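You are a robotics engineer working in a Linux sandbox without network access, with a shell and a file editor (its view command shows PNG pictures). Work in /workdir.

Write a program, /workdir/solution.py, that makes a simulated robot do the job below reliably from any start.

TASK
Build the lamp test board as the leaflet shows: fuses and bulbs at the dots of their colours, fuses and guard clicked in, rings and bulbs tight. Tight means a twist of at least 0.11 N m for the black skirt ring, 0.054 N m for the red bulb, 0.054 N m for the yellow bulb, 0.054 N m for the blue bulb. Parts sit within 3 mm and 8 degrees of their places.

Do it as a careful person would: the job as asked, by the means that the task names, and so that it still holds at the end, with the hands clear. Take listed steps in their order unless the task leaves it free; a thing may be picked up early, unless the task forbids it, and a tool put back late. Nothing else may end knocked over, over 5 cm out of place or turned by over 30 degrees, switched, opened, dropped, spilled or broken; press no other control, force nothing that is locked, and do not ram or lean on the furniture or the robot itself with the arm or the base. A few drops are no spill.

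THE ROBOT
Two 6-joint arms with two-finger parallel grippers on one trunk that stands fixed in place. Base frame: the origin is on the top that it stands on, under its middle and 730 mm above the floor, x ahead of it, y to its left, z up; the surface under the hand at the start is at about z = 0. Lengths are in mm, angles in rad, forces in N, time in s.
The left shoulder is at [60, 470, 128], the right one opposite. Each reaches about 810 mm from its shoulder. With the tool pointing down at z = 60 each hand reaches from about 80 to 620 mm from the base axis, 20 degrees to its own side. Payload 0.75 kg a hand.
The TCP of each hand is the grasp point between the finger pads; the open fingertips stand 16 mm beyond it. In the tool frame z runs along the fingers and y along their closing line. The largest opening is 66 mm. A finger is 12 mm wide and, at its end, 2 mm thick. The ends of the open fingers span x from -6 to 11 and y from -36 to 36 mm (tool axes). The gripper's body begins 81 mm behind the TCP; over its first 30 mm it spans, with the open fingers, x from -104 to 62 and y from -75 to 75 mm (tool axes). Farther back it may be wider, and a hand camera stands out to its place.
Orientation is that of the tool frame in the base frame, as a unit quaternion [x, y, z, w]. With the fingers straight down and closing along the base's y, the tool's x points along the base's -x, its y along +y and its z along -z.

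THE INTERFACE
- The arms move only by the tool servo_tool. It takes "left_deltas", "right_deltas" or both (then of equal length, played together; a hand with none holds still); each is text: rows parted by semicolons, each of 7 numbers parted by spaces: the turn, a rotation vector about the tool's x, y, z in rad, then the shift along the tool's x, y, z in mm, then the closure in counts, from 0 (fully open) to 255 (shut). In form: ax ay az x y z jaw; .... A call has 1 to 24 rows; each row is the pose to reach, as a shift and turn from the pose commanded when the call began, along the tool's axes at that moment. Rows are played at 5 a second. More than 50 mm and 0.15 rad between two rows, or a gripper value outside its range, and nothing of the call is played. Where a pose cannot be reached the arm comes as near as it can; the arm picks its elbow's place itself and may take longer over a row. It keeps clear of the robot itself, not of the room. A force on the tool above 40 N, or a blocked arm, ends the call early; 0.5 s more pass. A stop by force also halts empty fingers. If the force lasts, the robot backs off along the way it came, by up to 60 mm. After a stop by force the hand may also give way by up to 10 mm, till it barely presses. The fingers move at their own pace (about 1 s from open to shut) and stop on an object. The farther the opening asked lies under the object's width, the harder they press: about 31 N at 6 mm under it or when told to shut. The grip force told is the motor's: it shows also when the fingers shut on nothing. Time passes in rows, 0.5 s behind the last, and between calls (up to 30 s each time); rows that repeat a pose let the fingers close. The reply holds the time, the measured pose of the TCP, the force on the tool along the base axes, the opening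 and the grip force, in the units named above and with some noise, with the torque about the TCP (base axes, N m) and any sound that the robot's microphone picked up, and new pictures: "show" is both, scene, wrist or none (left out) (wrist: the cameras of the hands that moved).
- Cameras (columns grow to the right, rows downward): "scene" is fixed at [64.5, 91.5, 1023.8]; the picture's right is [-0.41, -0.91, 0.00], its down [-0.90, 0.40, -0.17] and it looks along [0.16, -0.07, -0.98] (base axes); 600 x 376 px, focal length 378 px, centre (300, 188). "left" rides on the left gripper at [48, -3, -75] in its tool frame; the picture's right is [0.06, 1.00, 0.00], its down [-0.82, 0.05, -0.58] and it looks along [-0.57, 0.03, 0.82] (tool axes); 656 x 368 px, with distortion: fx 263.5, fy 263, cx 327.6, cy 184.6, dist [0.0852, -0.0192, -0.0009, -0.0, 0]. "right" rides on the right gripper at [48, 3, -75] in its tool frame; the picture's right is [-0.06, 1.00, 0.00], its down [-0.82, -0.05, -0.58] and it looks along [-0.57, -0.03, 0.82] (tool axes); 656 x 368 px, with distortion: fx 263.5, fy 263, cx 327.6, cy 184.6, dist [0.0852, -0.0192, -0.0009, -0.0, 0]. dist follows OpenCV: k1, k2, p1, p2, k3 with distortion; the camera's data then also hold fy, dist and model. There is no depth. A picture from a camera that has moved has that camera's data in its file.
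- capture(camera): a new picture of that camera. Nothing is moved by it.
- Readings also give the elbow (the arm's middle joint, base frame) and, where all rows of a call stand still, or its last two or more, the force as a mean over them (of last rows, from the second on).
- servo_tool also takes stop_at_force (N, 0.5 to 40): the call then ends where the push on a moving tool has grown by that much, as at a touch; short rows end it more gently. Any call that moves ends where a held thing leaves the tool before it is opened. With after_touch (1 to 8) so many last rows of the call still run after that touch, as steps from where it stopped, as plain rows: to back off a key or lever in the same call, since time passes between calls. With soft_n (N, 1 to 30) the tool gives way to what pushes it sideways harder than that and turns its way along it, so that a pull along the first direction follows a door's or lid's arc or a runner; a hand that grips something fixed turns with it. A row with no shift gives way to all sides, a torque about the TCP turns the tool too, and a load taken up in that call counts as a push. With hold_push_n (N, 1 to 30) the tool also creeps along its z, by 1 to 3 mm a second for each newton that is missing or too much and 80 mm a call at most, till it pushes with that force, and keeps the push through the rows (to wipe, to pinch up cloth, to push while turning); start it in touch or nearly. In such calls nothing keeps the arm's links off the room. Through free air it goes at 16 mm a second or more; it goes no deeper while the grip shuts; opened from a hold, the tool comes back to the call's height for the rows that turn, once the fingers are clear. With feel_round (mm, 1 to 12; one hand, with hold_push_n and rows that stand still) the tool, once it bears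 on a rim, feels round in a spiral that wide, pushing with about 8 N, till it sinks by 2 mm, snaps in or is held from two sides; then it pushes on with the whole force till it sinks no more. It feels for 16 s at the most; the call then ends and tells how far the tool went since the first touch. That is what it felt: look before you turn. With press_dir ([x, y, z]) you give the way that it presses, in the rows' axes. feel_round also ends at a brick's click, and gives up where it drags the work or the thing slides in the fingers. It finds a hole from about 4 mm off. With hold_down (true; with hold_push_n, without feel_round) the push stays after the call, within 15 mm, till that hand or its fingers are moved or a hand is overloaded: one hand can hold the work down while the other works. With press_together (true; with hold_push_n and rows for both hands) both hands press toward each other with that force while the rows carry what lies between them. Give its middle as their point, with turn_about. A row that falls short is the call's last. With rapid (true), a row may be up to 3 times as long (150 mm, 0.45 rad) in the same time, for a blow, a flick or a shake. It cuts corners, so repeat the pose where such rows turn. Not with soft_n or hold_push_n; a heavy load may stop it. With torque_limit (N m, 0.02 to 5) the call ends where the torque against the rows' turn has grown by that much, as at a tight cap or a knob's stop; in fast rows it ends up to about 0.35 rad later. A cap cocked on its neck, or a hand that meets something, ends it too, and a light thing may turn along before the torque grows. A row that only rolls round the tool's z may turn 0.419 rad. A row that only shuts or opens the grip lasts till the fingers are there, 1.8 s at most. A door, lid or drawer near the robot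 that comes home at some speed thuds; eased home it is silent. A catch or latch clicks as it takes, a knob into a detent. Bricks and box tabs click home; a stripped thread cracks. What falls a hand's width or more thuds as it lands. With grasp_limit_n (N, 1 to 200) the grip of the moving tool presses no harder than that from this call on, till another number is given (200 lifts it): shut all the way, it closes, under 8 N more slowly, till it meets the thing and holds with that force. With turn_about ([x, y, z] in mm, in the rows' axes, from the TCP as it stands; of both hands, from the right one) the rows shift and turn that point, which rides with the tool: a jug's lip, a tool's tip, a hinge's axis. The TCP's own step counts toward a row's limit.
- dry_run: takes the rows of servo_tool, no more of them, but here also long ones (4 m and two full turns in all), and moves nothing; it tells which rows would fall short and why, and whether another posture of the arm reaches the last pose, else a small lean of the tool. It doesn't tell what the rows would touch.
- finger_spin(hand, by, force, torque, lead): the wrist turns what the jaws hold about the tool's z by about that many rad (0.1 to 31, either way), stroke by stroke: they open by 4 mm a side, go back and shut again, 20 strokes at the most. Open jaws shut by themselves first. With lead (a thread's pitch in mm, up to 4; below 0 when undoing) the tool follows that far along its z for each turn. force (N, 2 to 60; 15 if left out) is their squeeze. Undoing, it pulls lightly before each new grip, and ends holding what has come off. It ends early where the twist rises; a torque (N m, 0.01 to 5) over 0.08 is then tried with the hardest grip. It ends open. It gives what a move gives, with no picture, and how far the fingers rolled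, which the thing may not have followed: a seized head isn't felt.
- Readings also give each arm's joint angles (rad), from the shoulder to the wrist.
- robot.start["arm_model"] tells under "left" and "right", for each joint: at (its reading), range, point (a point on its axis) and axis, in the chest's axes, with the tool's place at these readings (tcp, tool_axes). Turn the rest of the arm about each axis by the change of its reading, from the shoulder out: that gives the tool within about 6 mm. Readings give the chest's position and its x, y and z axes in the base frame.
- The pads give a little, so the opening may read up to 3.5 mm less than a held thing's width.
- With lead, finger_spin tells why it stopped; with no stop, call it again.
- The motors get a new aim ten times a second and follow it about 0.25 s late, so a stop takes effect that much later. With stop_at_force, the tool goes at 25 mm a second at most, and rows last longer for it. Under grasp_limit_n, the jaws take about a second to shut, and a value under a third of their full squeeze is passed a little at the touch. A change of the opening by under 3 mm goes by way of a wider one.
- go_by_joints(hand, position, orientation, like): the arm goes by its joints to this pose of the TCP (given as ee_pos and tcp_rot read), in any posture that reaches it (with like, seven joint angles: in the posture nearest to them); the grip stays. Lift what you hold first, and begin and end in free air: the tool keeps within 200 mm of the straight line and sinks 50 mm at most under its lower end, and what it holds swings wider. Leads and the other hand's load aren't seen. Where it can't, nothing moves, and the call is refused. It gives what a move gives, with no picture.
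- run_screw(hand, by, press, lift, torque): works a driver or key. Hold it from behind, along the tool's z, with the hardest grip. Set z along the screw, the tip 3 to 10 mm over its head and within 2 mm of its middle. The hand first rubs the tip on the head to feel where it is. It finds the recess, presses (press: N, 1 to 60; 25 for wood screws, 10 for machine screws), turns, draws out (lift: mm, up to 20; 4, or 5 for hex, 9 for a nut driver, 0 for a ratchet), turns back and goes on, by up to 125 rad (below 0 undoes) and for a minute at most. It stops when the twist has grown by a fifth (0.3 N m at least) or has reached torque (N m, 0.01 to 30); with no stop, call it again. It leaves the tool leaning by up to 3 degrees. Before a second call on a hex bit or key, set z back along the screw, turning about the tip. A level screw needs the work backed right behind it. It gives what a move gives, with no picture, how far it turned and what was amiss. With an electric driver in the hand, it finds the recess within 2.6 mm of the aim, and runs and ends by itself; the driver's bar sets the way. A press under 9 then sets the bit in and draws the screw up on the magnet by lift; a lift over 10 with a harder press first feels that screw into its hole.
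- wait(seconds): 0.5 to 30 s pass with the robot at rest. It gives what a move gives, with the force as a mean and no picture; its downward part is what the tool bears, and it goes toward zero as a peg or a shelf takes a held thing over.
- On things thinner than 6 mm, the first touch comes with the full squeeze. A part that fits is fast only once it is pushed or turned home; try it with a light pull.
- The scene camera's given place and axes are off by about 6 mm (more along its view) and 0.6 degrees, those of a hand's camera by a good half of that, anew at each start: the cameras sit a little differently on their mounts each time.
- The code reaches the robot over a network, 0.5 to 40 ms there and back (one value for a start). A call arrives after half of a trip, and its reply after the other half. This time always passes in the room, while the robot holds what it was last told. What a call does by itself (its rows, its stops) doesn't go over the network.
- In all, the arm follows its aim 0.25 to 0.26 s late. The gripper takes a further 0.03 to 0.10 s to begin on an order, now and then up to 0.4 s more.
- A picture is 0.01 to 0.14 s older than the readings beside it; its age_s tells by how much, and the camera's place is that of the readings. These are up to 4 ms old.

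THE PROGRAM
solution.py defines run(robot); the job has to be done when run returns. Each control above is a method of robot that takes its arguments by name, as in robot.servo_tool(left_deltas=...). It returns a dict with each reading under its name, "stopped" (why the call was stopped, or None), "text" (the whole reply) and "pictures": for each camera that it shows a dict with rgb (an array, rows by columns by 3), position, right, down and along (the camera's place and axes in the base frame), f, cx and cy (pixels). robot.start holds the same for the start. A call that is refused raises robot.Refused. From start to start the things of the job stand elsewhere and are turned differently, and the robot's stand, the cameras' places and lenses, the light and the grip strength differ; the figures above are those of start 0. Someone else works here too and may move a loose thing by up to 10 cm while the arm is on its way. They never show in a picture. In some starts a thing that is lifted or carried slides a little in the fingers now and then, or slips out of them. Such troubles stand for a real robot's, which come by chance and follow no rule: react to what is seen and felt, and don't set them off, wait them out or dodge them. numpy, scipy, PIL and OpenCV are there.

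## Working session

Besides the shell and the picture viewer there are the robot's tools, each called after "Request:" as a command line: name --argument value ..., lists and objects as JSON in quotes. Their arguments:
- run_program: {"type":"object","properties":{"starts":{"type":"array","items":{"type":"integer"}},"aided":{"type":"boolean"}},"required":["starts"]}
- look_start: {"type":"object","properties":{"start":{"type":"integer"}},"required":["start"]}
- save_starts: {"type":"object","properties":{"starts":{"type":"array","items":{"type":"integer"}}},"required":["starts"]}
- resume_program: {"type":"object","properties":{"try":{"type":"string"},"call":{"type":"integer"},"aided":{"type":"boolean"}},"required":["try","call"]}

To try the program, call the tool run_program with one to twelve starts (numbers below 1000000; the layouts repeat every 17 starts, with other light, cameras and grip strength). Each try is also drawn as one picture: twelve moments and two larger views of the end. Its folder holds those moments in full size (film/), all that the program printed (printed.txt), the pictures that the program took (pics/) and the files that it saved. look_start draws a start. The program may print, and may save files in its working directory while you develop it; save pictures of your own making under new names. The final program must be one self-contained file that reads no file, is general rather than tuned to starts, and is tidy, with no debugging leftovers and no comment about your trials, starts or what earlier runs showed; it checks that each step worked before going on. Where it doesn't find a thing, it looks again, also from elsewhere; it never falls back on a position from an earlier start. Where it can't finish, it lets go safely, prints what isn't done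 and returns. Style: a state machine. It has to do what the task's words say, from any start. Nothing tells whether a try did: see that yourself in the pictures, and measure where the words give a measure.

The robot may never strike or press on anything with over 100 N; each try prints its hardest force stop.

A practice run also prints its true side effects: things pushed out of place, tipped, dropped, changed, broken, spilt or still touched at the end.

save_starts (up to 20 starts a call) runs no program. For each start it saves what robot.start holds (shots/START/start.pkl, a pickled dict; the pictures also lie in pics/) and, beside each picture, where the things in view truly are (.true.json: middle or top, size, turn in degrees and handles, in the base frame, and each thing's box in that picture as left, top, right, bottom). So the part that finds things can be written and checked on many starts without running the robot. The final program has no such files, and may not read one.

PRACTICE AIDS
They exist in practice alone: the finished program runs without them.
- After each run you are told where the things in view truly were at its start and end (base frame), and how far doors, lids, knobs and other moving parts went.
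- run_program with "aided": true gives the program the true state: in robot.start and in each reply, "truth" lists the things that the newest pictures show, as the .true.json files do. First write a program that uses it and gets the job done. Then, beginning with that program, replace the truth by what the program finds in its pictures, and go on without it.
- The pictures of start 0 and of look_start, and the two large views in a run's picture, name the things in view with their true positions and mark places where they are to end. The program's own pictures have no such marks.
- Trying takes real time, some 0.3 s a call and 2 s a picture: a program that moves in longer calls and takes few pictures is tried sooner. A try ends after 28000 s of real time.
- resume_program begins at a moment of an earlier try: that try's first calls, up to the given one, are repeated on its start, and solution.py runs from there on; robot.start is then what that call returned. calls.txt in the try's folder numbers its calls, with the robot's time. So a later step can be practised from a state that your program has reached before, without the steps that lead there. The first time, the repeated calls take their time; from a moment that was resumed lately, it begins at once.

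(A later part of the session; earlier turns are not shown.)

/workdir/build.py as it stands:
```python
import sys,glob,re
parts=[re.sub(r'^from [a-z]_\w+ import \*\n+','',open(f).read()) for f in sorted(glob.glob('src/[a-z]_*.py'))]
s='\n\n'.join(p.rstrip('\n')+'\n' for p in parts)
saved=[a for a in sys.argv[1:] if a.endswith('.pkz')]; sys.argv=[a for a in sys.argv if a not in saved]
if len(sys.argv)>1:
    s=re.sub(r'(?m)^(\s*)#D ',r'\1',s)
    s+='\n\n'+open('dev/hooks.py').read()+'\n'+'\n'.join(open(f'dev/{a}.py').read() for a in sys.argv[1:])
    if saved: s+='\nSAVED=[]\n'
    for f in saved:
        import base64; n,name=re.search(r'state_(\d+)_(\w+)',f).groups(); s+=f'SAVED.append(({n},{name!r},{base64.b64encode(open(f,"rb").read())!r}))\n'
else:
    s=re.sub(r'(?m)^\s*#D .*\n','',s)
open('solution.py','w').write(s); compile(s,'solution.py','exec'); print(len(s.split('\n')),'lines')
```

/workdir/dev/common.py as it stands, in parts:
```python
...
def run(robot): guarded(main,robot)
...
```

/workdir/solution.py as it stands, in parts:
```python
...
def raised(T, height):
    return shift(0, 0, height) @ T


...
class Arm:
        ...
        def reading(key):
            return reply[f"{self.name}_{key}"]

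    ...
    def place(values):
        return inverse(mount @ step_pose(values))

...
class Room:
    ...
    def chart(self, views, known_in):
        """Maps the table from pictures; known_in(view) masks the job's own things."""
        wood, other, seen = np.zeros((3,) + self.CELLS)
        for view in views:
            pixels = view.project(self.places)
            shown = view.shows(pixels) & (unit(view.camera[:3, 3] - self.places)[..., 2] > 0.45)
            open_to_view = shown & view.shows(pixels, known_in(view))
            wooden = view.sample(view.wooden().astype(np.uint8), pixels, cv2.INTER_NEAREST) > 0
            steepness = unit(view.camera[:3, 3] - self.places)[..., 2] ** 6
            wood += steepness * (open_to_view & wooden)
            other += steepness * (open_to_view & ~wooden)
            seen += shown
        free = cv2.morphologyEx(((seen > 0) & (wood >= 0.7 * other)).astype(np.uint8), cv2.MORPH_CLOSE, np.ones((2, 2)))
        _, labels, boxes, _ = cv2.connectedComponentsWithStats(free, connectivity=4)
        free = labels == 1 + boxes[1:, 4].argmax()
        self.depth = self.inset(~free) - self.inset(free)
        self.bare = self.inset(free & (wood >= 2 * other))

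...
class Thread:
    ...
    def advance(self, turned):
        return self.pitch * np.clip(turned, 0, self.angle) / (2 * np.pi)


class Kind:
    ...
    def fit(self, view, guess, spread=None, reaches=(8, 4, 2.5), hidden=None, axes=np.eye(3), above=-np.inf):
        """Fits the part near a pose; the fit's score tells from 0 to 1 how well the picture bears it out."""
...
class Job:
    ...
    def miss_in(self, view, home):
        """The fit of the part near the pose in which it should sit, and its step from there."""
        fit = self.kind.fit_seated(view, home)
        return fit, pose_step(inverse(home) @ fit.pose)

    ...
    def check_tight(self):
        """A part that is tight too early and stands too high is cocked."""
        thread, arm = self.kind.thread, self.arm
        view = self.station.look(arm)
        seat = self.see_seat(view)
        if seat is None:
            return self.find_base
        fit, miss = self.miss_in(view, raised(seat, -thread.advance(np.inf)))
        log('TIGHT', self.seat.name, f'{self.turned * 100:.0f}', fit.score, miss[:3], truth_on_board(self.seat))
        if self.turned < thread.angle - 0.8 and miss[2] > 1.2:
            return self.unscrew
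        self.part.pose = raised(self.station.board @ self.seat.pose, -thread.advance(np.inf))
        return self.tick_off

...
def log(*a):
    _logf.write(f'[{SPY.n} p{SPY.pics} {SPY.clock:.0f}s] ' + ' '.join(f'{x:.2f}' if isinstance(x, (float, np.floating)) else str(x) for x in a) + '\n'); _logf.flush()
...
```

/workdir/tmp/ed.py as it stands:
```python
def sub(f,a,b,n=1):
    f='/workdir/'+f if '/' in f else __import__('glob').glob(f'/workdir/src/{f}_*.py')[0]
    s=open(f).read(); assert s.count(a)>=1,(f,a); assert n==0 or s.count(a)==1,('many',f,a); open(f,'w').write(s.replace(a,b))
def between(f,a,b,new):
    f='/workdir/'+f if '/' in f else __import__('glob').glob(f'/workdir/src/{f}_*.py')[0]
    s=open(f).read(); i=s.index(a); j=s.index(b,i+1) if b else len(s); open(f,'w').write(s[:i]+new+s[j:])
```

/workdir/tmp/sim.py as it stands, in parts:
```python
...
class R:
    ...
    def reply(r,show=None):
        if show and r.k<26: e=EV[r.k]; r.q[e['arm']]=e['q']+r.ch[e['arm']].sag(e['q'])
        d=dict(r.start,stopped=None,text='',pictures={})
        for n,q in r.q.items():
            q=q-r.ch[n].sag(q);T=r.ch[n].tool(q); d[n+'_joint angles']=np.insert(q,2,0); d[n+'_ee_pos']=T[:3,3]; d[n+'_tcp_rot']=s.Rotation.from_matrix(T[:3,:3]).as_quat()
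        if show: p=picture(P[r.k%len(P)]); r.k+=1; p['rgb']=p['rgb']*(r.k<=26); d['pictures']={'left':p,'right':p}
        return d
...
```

```bash
cd /workdir && cat src/i_plan.py; sed -n 1,30p src/a_geom.py
```

```text
from h_station import *

# ---------------------------------------------------------------- choosing hand and grip

HOVER = 22.0  # how far above its goal the tool stops to look
STOPOVER_COST = 1.2  # of setting a part down on the way to grip it anew
WEDGED_COST = 10.0  # of gripping a part at its middle once more, where the fingers were hindered


def stretch_cost(q):
    """An arm that is nearly straight lands less exactly."""
    return 2 * max(1.4 - q[2], 0) ** 2 + 12 * max(0.95 - q[2], 0) ** 2


def opening_round(kind, grip):
    """An opening that clears the whole part in this grip."""
    return min(np.ptp(apply(grip, kind.corners)[:, 1]) + 16, OPEN)


def solids_beside(station, part, place):
    """The base and the other parts, but for those that are stacked at this place."""
    board, *others = station.bodies(part)
    return Solids([board] + [body for body in others if length((body.mean(0) - place)[:2]) > 8])


class Plan:
    """Which arm takes a part, how it holds it, and the part's poses when it is taken and when it is let go."""

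    def __init__(self, cost=np.inf, arm=None, grip=None, source=None, target=None):
        self.cost, self.arm, self.grip, self.source, self.target = cost, arm, grip, source, target
        self.final = True
        self.outcome = None  # the pose into which a toppled part falls once it is tipped and let go


class Planner:
    """Finds the cheapest way to take a part to its seat."""

    def __init__(self, station, part, target, barred):
        self.station, self.part, self.kind, self.target, self.barred = station, part, part.kind, target, barred
        self.solids = solids_beside(station, part, target[:3, 3])

    def cost_at(self, arm, tool, points, rise):
        """What it costs to work with the hand's points in this pose, coming from so far above."""
        q, above = arm.solve(tool, 0.06), arm.solve(raised(tool, rise), 0.03)
        if q is None or above is None or apply(tool, points)[:, 2].min() < -2.5:
            return np.inf
        if any(other is arm and length(pose_step(inverse(T) @ tool) * [1, 1, 1, 50, 50, 50]) < 15 for other, T in self.barred):
            return np.inf
        room = min(self.station.clearance(arm, angles, self.solids, points) for angles in (q, above))
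        crowding = 0.03 * max(8 - room, 0) + 0.1 * max(2 - room, 0) ** 2
        return stretch_cost(q) + 0.03 * q[5] ** 2 + 0.5 * (np.pi - tilt(tool)) + crowding

    def best_turn(self, arm, T, grip, rise):
        """The cost and pose of the cheapest of the part's like poses."""
        options = [T @ same for same in self.kind.symmetries()]
        tools, points = [option @ inverse(grip) for option in options], hand_points(self.kind.opening_for(grip))
        costs = [self.cost_at(arm, tool, points, rise) if tool[2, 2] < -0.6 else np.inf for tool in tools]
        return min(costs), options[int(np.argmin(costs))]

    def direct(self, source, targets, grips, limit=np.inf):
        """The cheapest plan, if one costs less than the limit, that takes the part from a pose to one of these."""
        best = Plan(limit)
        for arm in self.station.arms:
            if max(length((T[:3, 3] - arm.chain.shoulder)[:2]) for T in (source, targets[0])) > 740:
                continue
            for cost, grip in grips:
                if cost >= best.cost:
                    continue
                taking, turned = self.best_turn(arm, source, grip, 50)
                for target in targets if cost + taking < best.cost else ():
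                    leaving, goal = self.best_turn(arm, target, grip, self.kind.entry + HOVER)
                    if cost + taking + leaving < best.cost:
                        best = Plan(cost + taking + leaving, arm, grip, turned, goal)
        return best

    def stopovers(self):
        """Bare places on the table for the part, the handiest first."""
        room, size = self.station.room, np.linalg.norm(self.kind.corners[:, :2], axis=1).max()
        places = room.places[::2, ::2][room.bare[::2, ::2] > size]
        free = np.min([self.station.free_round(places, self.part), Solids(self.station.bodies()[:1]).clearances(places),
                       room.at(room.bare, places)], 0)
        spans = np.array([np.linalg.norm((places - arm.chain.shoulder)[:, :2], axis=1) for arm in self.station.arms])
        first, second = (spans[int(T[1, 3] < 0)] for T in (self.part.pose, self.target))
        costs = (np.maximum(first - 520, 0) + np.maximum(second - 520, 0) + 3 * np.maximum(260 - spans.min(0), 0)
                 + 5 * np.maximum(size + 25 - free, 0) + 2 * np.maximum(150 - np.hypot(*places[:, :2].T), 0)
                 + 2 * np.maximum(30 - places[:, 0], 0) + 0.1 * np.linalg.norm(places - self.target[:3, 3], axis=1))
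        for _, tool in self.barred:
            costs += 50 * (np.linalg.norm((places - tool[:3, 3])[:, :2], axis=1) < 50)
        costs[(free < size + 4) | (first > 680) | (second > 680)] = np.inf
        chosen = []
        while len(chosen) < 4 and costs.min(initial=np.inf) < np.inf:
            chosen.append(places[costs.argmin()])
            costs[np.linalg.norm(places - chosen[-1], axis=1) < 50] = np.inf
        return chosen

    def holds_across(self):
        """Cost, arm, hinge and grip of the best ways to take a toppled part with fingers that lean against its coming turn."""
        kind, source, options = self.kind, self.part.pose, []
        hinges = [np.cross(source[:3, 2], Z)] if tilt(source) < 2.6 else [(source @ same)[:3, 0] for same in kind.symmetries()]
        for arm, hinge, lean, side in itertools.product(self.station.arms, map(heading, hinges), (0.7, 0.55, 0.35), (1, -1)):
            tool = (pose(turn(-level(hinge) * lean), apply(source, kind.waist))
                    @ pointing_down(0 * Z, hinge + side * np.pi / 2) @ shift(-2, 0, -9))
            grip = inverse(tool) @ source
            options.append((self.cost_at(arm, tool, hand_points(opening_round(kind, grip)), 50) - lean / 2, arm, level(hinge), grip))
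        return sorted(options, key=lambda option: option[0])[:8]

    def righting(self):
        """The cheapest plan that tips a toppled part by about a quarter turn toward its feet, over bare table."""
        kind, source, best, places = self.kind, self.part.pose, Plan(), self.stopovers()
        swings = np.minimum((1.5, 1.3, 1.1), tilt(source))
        for taking, arm, hinge, grip in self.holds_across():
            points = hand_points(opening_round(kind, grip))
            for swing, place, angle in itertools.product(swings, places, np.arange(12) * np.pi / 6):
                cost = STOPOVER_COST + taking + 3 * (swings[0] - swing) ** 2
                if cost >= best.cost:
                    break
                target, outcome = (kind.set_down(spin(angle) @ pose(turn(hinge * by)) @ source, place)
                                   for by in (swing, tilt(source) - np.pi / 2 * (tilt(source) > 2.6)))
                fall = max(4 - (apply(target @ inverse(grip), points)[:, 2] + 0.1 * points[:, 2]).min(), 0)
                cost += 0.05 * fall + self.cost_at(arm, raised(target, fall) @ inverse(grip), points, kind.entry + HOVER)
                if cost < best.cost:
                    best = Plan(cost, arm, grip, source, raised(target, fall))
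                    best.final, best.outcome = False, outcome
        return best

    def plan(self):
        kind, source, grips = self.kind, self.part.pose, self.kind.grips()
        if kind.lies(source):
            return self.righting()
        first_grips = [(cost + WEDGED_COST * self.part.wedged, grip) for cost, grip in grips]
        best = self.direct(source, [self.target], first_grips)
        for place in self.stopovers() if best.cost > STOPOVER_COST + 0.2 else ():
            spots = [kind.set_down(spin(angle), place) for angle in np.arange(0, kind.period or 0.1, np.pi / 3)]
            there = self.direct(source, spots, first_grips + kind.end_grips(), best.cost - STOPOVER_COST)
            if there.arm is not None:
                onward = self.direct(there.target, [self.target], grips, best.cost - STOPOVER_COST - there.cost)
                if onward.arm is not None:
                    there.cost, there.final = there.cost + STOPOVER_COST + onward.cost, False
                    best = there
        return best


class Sweep:
    """The longest clockwise stroke that an arm's last joint can make with open fingers round a seated part."""

    ROLLS = np.linspace(-2.6, 2.6, 21)

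    def __init__(self, station, arm, part):
        self.arm, self.first, self.span = arm, 0.0, 0.0
        centre = apply(part.pose, part.kind.handle) + (part.kind.depth - 6) * Z
        if arm.solve(self.tool_at(centre), 0.03) is None:
            return
        solids, points = solids_beside(station, part, centre), hand_points(OPEN)
        postures = [arm.solve(self.tool_at(centre, roll)) for roll in self.ROLLS]
        free = arm.can_take(postures) & [station.clearance(arm, q, solids, points) > 0 for q in postures]
        for is_free, run in itertools.groupby(zip(free, self.ROLLS), key=lambda pair: pair[0]):
            rolls = [roll for _, roll in run]
            if is_free and rolls[-1] - rolls[0] > self.span:
                self.first, self.span = rolls[0], rolls[-1] - rolls[0]

    def tool_at(self, centre, roll=None):
        """The upright tool at a place, as it stands at the begin of a stroke or at another roll."""
        arm = self.arm
        q = arm.solve(pointing_down(centre, 0.0))
        q[5] = (self.first if roll is None else roll) * arm.chain.sense
        return arm.chain.tool(q + arm.offsets)


def awkwardness(arms, board):
    """By how many mm the worst seat of a base in this pose is too near or too far for the arm that suits it best."""
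    def strain(arm, place):
        return max(-arm_clearance(arm, arm.solve(pointing_down(place, 0.0))), POLE_RADIUS + 80 - length(place[:2]),
                   length((place - arm.chain.shoulder)[:2]) - 600)

    places = [(i * LAMP_STEP, LAMP_Y, 125) for i in (-1, 0, 1)] + [(i * FUSE_STEP, FUSE_Y, 60) for i in (-1, 0, 1)]
    return max(min(strain(arm, place) for arm in arms) for place in apply(board, places))


class Tow:
    """How a hand takes the bare base by its fuse block, and the clear way along which it draws it to a handier place."""

    def __init__(self, station):
        board, solids = station.board, Solids(station.part_bodies())
        rim = apply(board, rectangle(0 * Z, *BOARD_HALF, step=10.0).points)

        def room(way):
            return min(station.free_round(rim + way, caution=0.45).min(), -station.room.at(station.room.depth, rim + way).max())

        least, options = min(10.0, room(0 * Z) - 4), [(awkwardness(station.arms, board), 0 * Z)]
        for angle in np.arange(36) * np.pi / 18:
            for way in itertools.takewhile(lambda way: room(way) > least, np.outer(np.arange(10, 170, 10), level(angle))):
                strain = max(awkwardness(station.arms, shift(*way) @ board), -12)
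                options.append((strain + 0.1 * length(way) - 0.2 * min(room(way), 30), way))
        self.way = min(options, key=lambda option: option[0])[1]

        def cost(arm, tool):
            postures = [arm.solve(T, 0.06) for T in (tool, raised(tool, 50), shift(*self.way) @ tool)]
            if any(q is None for q in postures):
                return np.inf
            return max(stretch_cost(q) + 0.03 * q[5] ** 2 - 0.05 * min(station.clearance(arm, q, solids), 20) for q in postures)

        tools = [board @ pointing_down((x, FUSE_Y, BOARD_TOP + FINGER_END), yaw) for x in (0, 50, -50) for yaw in (0, np.pi)]
        self.arm, self.tool = min(itertools.product(station.arms, tools), key=lambda pair: cost(*pair))
import contextlib
import itertools
import re

import cv2
import numpy as np
from scipy.optimize import least_squares
from scipy.spatial.transform import Rotation

# ---------------------------------------------------------------- geometry

X, Y, Z = np.eye(3)


def unit(v):
    v = np.asarray(v, float)
    return v / np.maximum(np.linalg.norm(v, axis=-1, keepdims=True), 1e-12)


def length(v):
    return float(np.linalg.norm(v))


def turn(vector):
    """Rotation matrix of a rotation vector."""
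    return cv2.Rodrigues(np.asarray(vector, float))[0]


def turn_vector(matrix):
    return Rotation.from_matrix(matrix).as_rotvec()
```

```bash
cd /workdir && python3 build.py && python3 - <<'E'
import ast,re,collections
s=open('solution.py').read(); t=ast.parse(s)
words=collections.Counter(re.findall(r'\w+',s))
for n in ast.walk(t):
    names=[]
    if isinstance(n,(ast.FunctionDef,ast.ClassDef)): names=[n.name]
    elif isinstance(n,ast.Name) and isinstance(n.ctx,ast.Store): names=[n.id]
    elif isinstance(n,ast.Attribute) and isinstance(n.ctx,ast.Store): names=[n.attr]
    for x in names:
        if words[x]==1 and not x.startswith('__'): print('once',x,n.lineno)
loads={n.attr for n in ast.walk(t) if isinstance(n,ast.Attribute) and isinstance(n.ctx,ast.Load)}
print({n.attr for n in ast.walk(t) if isinstance(n,ast.Attribute) and isinstance(n.ctx,ast.Store)}-loads)
for f in ast.walk(t):
    if isinstance(f,ast.FunctionDef):
        L={n.id for n in ast.walk(f) if isinstance(n,ast.Name) and isinstance(n.ctx,ast.Load)}
        S={n.id for n in ast.walk(f) if isinstance(n,ast.Name) and isinstance(n.ctx,ast.Store)}|{a.arg for a in f.args.args}
        if S-L-{'_','self'}: print(f.name,S-L-{'_','self'})
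print(max(map(len,s.split('\n'))))
E
grep -nE "\.force|arm\.grip|self\.grip\b.*reading|state=None|open\(|truth|print\(|\blog\(" solution.py; sleep 420; cat tmp/c110.txt | paste - - - | cut -c1-200
```

```text
2526 lines
{'match', 'twist', 'force'}
blobs {'count'}
width_in {'grip'}
likeness {'T'}
tell_ends {'hidden'}
check_tight {'fit'}
138
528:        self.width, self.grip = reading("width"), reading("grip_force")
529:        self.force, self.twist = np.array(reading("ft_force")), float(reading("torque") @ rotation[:, 2])
1968:    def run(self, state=None):
2520:        print("Not done: " + ", ".join(undone) if undone else "The lamp test board is built.")
021_start51 [2, 2][4, 4] [0.2, 0.2]	021_start55 [2, 2][3, 3] [0.4, 0.3]	021_start58 [0, 2][2, 2] [0.6, 0.3]
021_start60 [2, 2][4, 4] [0.3, 2.1]	021_start61 [2, 3][4, 4] [0.3, 0.6]	021_start62 [1, 2][3, 3] [0.4, 0.3]
021_start63 [2, 2][5, 6] [0.3, 0.2]	021_start64 [2, 3][3, 4] [0.5, 1.2]	021_start65 [2, 3][4, 4] [0.5, 0.6]
021_start66 [1, 1][3, 3] [0.6, 0.3]	021_start67 [2, 2][3, 3] [0.3, 0.5]	024_start68 [2, 2][3, 4] [0.3, 0.4]
024_start69 [2, 3][3, 4] [0.5, 0.4]	024_start70 [1, 2][3, 4] [0.4, 0.3]	024_start71 [1, 3][3, 4] [0.2, 0.3]
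024_start72 [2, 2][3, 3] [0.4, 0.3]	024_start73 [1, 2][2, 3] [0.3, 0.5]	024_start74 [3, 3][4, 5] [0.4, 0.5]
024_start76 [1, 2][4, 4] [0.3, 0.3]	024_start77 [2, 2][3, 4] [0.4, 1.7]	024_start80 [2, 2][5, 5] [0.3, 0.1]
024_start82 [2, 2][4, 4] [0.4, 0.3]	025_start102 [2, 2][3, 3] [0.4, 0.5]	025_start39 [2, 2][2, 3] [0.3, 0.4]
025_start65 [2, 3][4, 4] [0.5, 0.5]	025_start75 [0, 1][2, 2] [0.4, 0.5]	025_start78 [2, 3][4, 4] [0.5, 0.6]
025_start79 [1, 2][2, 2] [0.4, 0.3]	025_start81 [2, 4][4, 4] [0.3, 0.4]	025_start83 [1, 1][3, 4] [0.4, 0.4]
025_start84 [2, 2][3, 3] [0.5, 0.3]	025_start85 [2, 2][4, 4] [0.4, 0.1]	025_start97 [3, 3][4, 5] [0.2, 0.2]
028_start103 [2, 2][4, 5] [0.4, 0.3]	028_start104 [2, 2][3, 4] [0.3, 0.3]	028_start105 [1, 3][4, 4] [0.2, 0.5]
028_start106 [2, 3][3, 4] [0.4, 0.5]	028_start107 [2, 2][2, 3] [0.4, 0.3]	028_start108 [3, 3][4, 4] [0.3, 0.4]
028_start110 [1, 2][4, 4] [0.4, 0.5]	028_start111 [2, 2][3, 5] [0.5, 0.3]	028_start112 [3, 3][3, 4] [0.4, 0.4]
028_start113 [2, 2][2, 3] [0.4, 0.4]	036_start120 [1, 1][3, 4] [0.5, 0.5]	036_start121 [1, 1][3, 4] [0.2, 0.4]
036_start122 [2, 2][3, 4] [0.4, 0.4]	036_start123 [3, 3][3, 3] [0.2, 0.4]	036_start124 [2, 2][3, 3] [0.3, 0.4]
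036_start125 [2, 3][4, 5] [0.2, 0.4]	036_start127 [1, 2][4, 5] [0.4, 0.4]	036_start128 [3, 3][4, 5] [0.5, 1.5]
036_start129 [2, 3][4, 4] [0.5, 0.5]	036_start130 [1, 2][3, 3] [0.2, 0.3]	
```

```bash
cd /workdir && grep -n "match\b" src/b_view.py; grep -n "count" src/b_view.py | head; grep -n "\.run(" dev/*.py | head; grep -n "arm\.grip\|a\.grip" dev/common.py dev/hooks.py | head -3
```

```text
314:            match = Match(view, edges, local, reach, hidden)
315:            if len(match) < 8:
317:            slopes = np.stack([match.across(place(values + d)) / d.sum() for d in nudges], 1)
320:                weighted = 0.3 * slopes.T * match.edges.weight
322:                                                  weighted @ match.best_slide(reach))
324:                miss, weight = match.nearest(slopes @ (values - origin), scale)
329:            self.support = match.support(place(values))
330:            self.count, self.share = len(match), len(match) / len(edges)
331:        self.match, self.values, self.local = match, values, place(values)
63:        count = len(flat)
64:        grid = np.resize(flat, (count // 1024 + 1, min(max(count, 1), 1024), 2))
66:        values = values.reshape((-1,) + image.shape[2:])[:count]
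108:        count, labels, boxes, _ = cv2.connectedComponentsWithStats((mask & (self.hidden == 0)).astype(np.uint8))
156:    count = max(1, round(length(b - a) / step))
157:    share = (np.arange(count)[:, None] + 0.5) / count
161:def circle(centre, radius, change=ANY, count=32, weight=1.0, axes=(X, Y)):
162:    angle = (np.arange(count)[:, None] + 0.5) * 2 * np.pi / count
191:def ball_rim(eye, centre, radius, change=ANY, count=48):
197:    return circle(middle, radius * np.sqrt(max(1 - cosine ** 2, 0.01)), change, count, axes=(u, v))
dev/common.py:62:    if 'SAVED' in globals(): job=resumed(robot); return job.run(getattr(job,SAVED_STATE))
dev/common.py:64:    job=Job(robot); prepare(job); job.run()
dev/common.py:32:def state(a,tag,goal,*more): log(' ',tag,a.tool[:3,3]-goal[:3,3],'w',a.width,a.grip,'F',a.force,'tw',a.twist,'lead',((a.aim-a.q-a.chain.sag(a.q))*1000).round(),*more)
```

```bash
cd /workdir/tmp && cat > e68.py <<'E'
from ed import *
sub('b','        self.match, self.values, self.local = match, values, place(values)\n','        self.values, self.local = values, place(values)\n        #D self.match = match\n')
sub('b','count, labels, boxes, _ = cv2','_, labels, boxes, _ = cv2')
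sub('c','''        self.width, self.grip = reading("width"), reading("grip_force")
        self.force, self.twist = np.array(reading("ft_force")), float(reading("torque") @ rotation[:, 2])
        self.stopped = reply.get("stopped")
''','''        self.width, self.stopped = reading("width"), reply.get("stopped")
        #D self.grip, self.force, self.twist = reading("grip_force"), np.array(reading("ft_force")), float(reading("torque") @ rotation[:, 2])
''')
sub('j','''    def run(self, state=None):
        state = state or self.survey
''','''    def run(self):
        state = self.survey
        #D state = getattr(self, globals().get('SAVED_STATE', 'survey'))
''')
sub('j','''        fit, miss = self.miss_in(view, raised(seat, -thread.advance(np.inf)))
        #D log('TIGHT', self.seat.name, f'{self.turned * 100:.0f}', fit.score, miss''','''        _, miss = self.miss_in(view, raised(seat, -thread.advance(np.inf)))
        #D log('TIGHT', self.seat.name, f'{self.turned * 100:.0f}', _.score, miss''')
sub('dev/common.py','job.run(getattr(job,SAVED_STATE))','job.run()')
E
python3 e68.py && cd .. && python3 build.py && sed -e 's/; print(open.*$//' tmp/sim.py > tmp/sim3.py && timeout 500 python3 tmp/sim3.py 1 | cut -c1-80; grep -n "#" solution.py | grep -v -- "-----" | cut -c1-170 | head -60; cp solution.py keep/solution_040.py; rm -rf keep/src_040; cp -r src keep/src_040
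```

```text
2524 lines
Not done: red fuse, yellow fuse, blue fuse, guard, cream foot at the red dot, cr
434:STIFFNESS = np.array([43.0, 265.0, 227.0, 10.0, 37.0, 10.0]) * 1000  # N mm per rad
435:FRICTION = np.array([5.0, 12.0, 9.0, 1.5, 2.0, 4.5]) / 1000  # rad by which a moving joint trails its aim
436:SLIDING, TOUCH = 0.011, 0.014  # the shoulder's lead that lets it sink, and that on top of it for a light push
744:# Corners of a finger in the tool's axes; y counts from its inner face.
790:# The base's axes: x from the red dot to the blue one, y from the fuses to the lamps, z up from the table.
796:BOARD_COLOUR = np.array([200.0, 141.0, 82.5])  # as a camera with no cast shows it
903:POLE_RADIUS = 20.0  # of the robot's mast, at the origin
904:STAND_HALF = 560.0  # a wall may stand right beside the robot, so the elbows stay within its width
905:CLUTTER_TOP, CLUTTER_SLOPE = 35.0, 2.0  # unknown things: their height at the rim, and its rise inward
997:LEANING = np.array([6, 6, 6, 0.2, 0.2, 0.3])  # how far a part that does not lie flat may be from a guess
998:SEATED = np.array([1, 1, 4, 0.03, 0.03, 0.1])  # and one that is in its seat
1000:PALER, CREAM = unit([-0.5, 0, 1]), unit([0, 0.5, 1])  # against wood
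1001:NEAR_AND_FAR = ((8, 4, 2.5), (20, 8, 4, 2.5))  # pixels within which a fit seeks edges, round by round
1034:    period = np.pi  # it looks the same when turned by this much about z; None if it is round
1035:    rests = ((np.eye(4), 1),)  # how it may lie on the table, and at how many headings to try each
1036:    spills = ()  # the same for the ways it may lie after a fall, from which it must be tipped back
1037:    spread = np.array([5, 5, 1.2, 0.008, 0.008, 0.3])  # how far its pose may be from such a guess
1038:    held_spread = np.array([2, 1, 2, 0.02, 0.06, 0.06])  # the same in the fingers, in the tool's axes
1039:    swings = (-0.24, -0.12, 0.12, 0.24)  # turns by which a fit may be stuck beside the true heading
1040:    floats = False  # whether it is found at any height, as on a rack
1041:    pitches = (0, 0.15, -0.15, 0.3, -0.3, 0.45, -0.45)  # by which the fingers may lean when they hold it
1042:    rack = 0.0  # how far a wooden rack, which looks like bare table, may reach round where it is found
1043:    sunk = -np.inf  # up to which height its seat hides it
1044:    bore = 0.0  # within which radius it is seen from inside
1045:    askew = ()  # how it may hang in its seat instead of sitting in it
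1046:    wiggle = 0.0  # by how much it is turned to and fro to make it drop in
1047:    slack = 3.0  # by how much it may seem too high when it sits
1048:    stances = None  # the ways it may point, if a look from above does not tell
1049:    two_faced = False  # whether its ends look much alike
1404:    stances = np.array([turn(level(2.4 * k) * (k ** 0.5 / 60 + k / 3500)) for k in range(4000)])  # from upright to lying
1457:# For the left hand: x, y, z, yaw and pitch in degrees. The right hand mirrors them.
1462:SAFE_HEIGHT = 125.0  # of the tool, above every part of the kit
1483:        self.doubtful = False  # it was seen only faintly, so something taller may stand in its place
1484:        self.upset = False  # it may have toppled
1485:        self.wedged = False  # the fingers met something else on their way to it
1486:        self.sized_up_at = np.inf  # where it was when it was last seen from the side
1500:        self.board = self.first_place = None  # the base's pose, and its corners when the table was surveyed
1503:        self.finds = []  # each kind and pose in which a part was found
1722:HOVER = 22.0  # how far above its goal the tool stops to look
1723:STOPOVER_COST = 1.2  # of setting a part down on the way to grip it anew
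1724:WEDGED_COST = 10.0  # of gripping a part at its middle once more, where the fingers were hindered
1749:        self.outcome = None  # the pose into which a toppled part falls once it is tipped and let go
1925:NUDGES = ((0, 0), (0, 0), (0, 0), (1, 0), (-1, 0), (0, 1), (0, -1))  # mm, for the tries at putting a part in
1927:TOWING_LAG = 11.0  # mm by which the soft arm trails its aim under the base's friction
1928:SLOW = 0.04  # rad a row: the wrist overshoots a stop by about a row, and slipping fingers shove the lamp aside
1960:        self.grip = None  # the pose of the held part in the tool's axes
1961:        self.goal = None  # where the part is to go, as the last picture showed it
```

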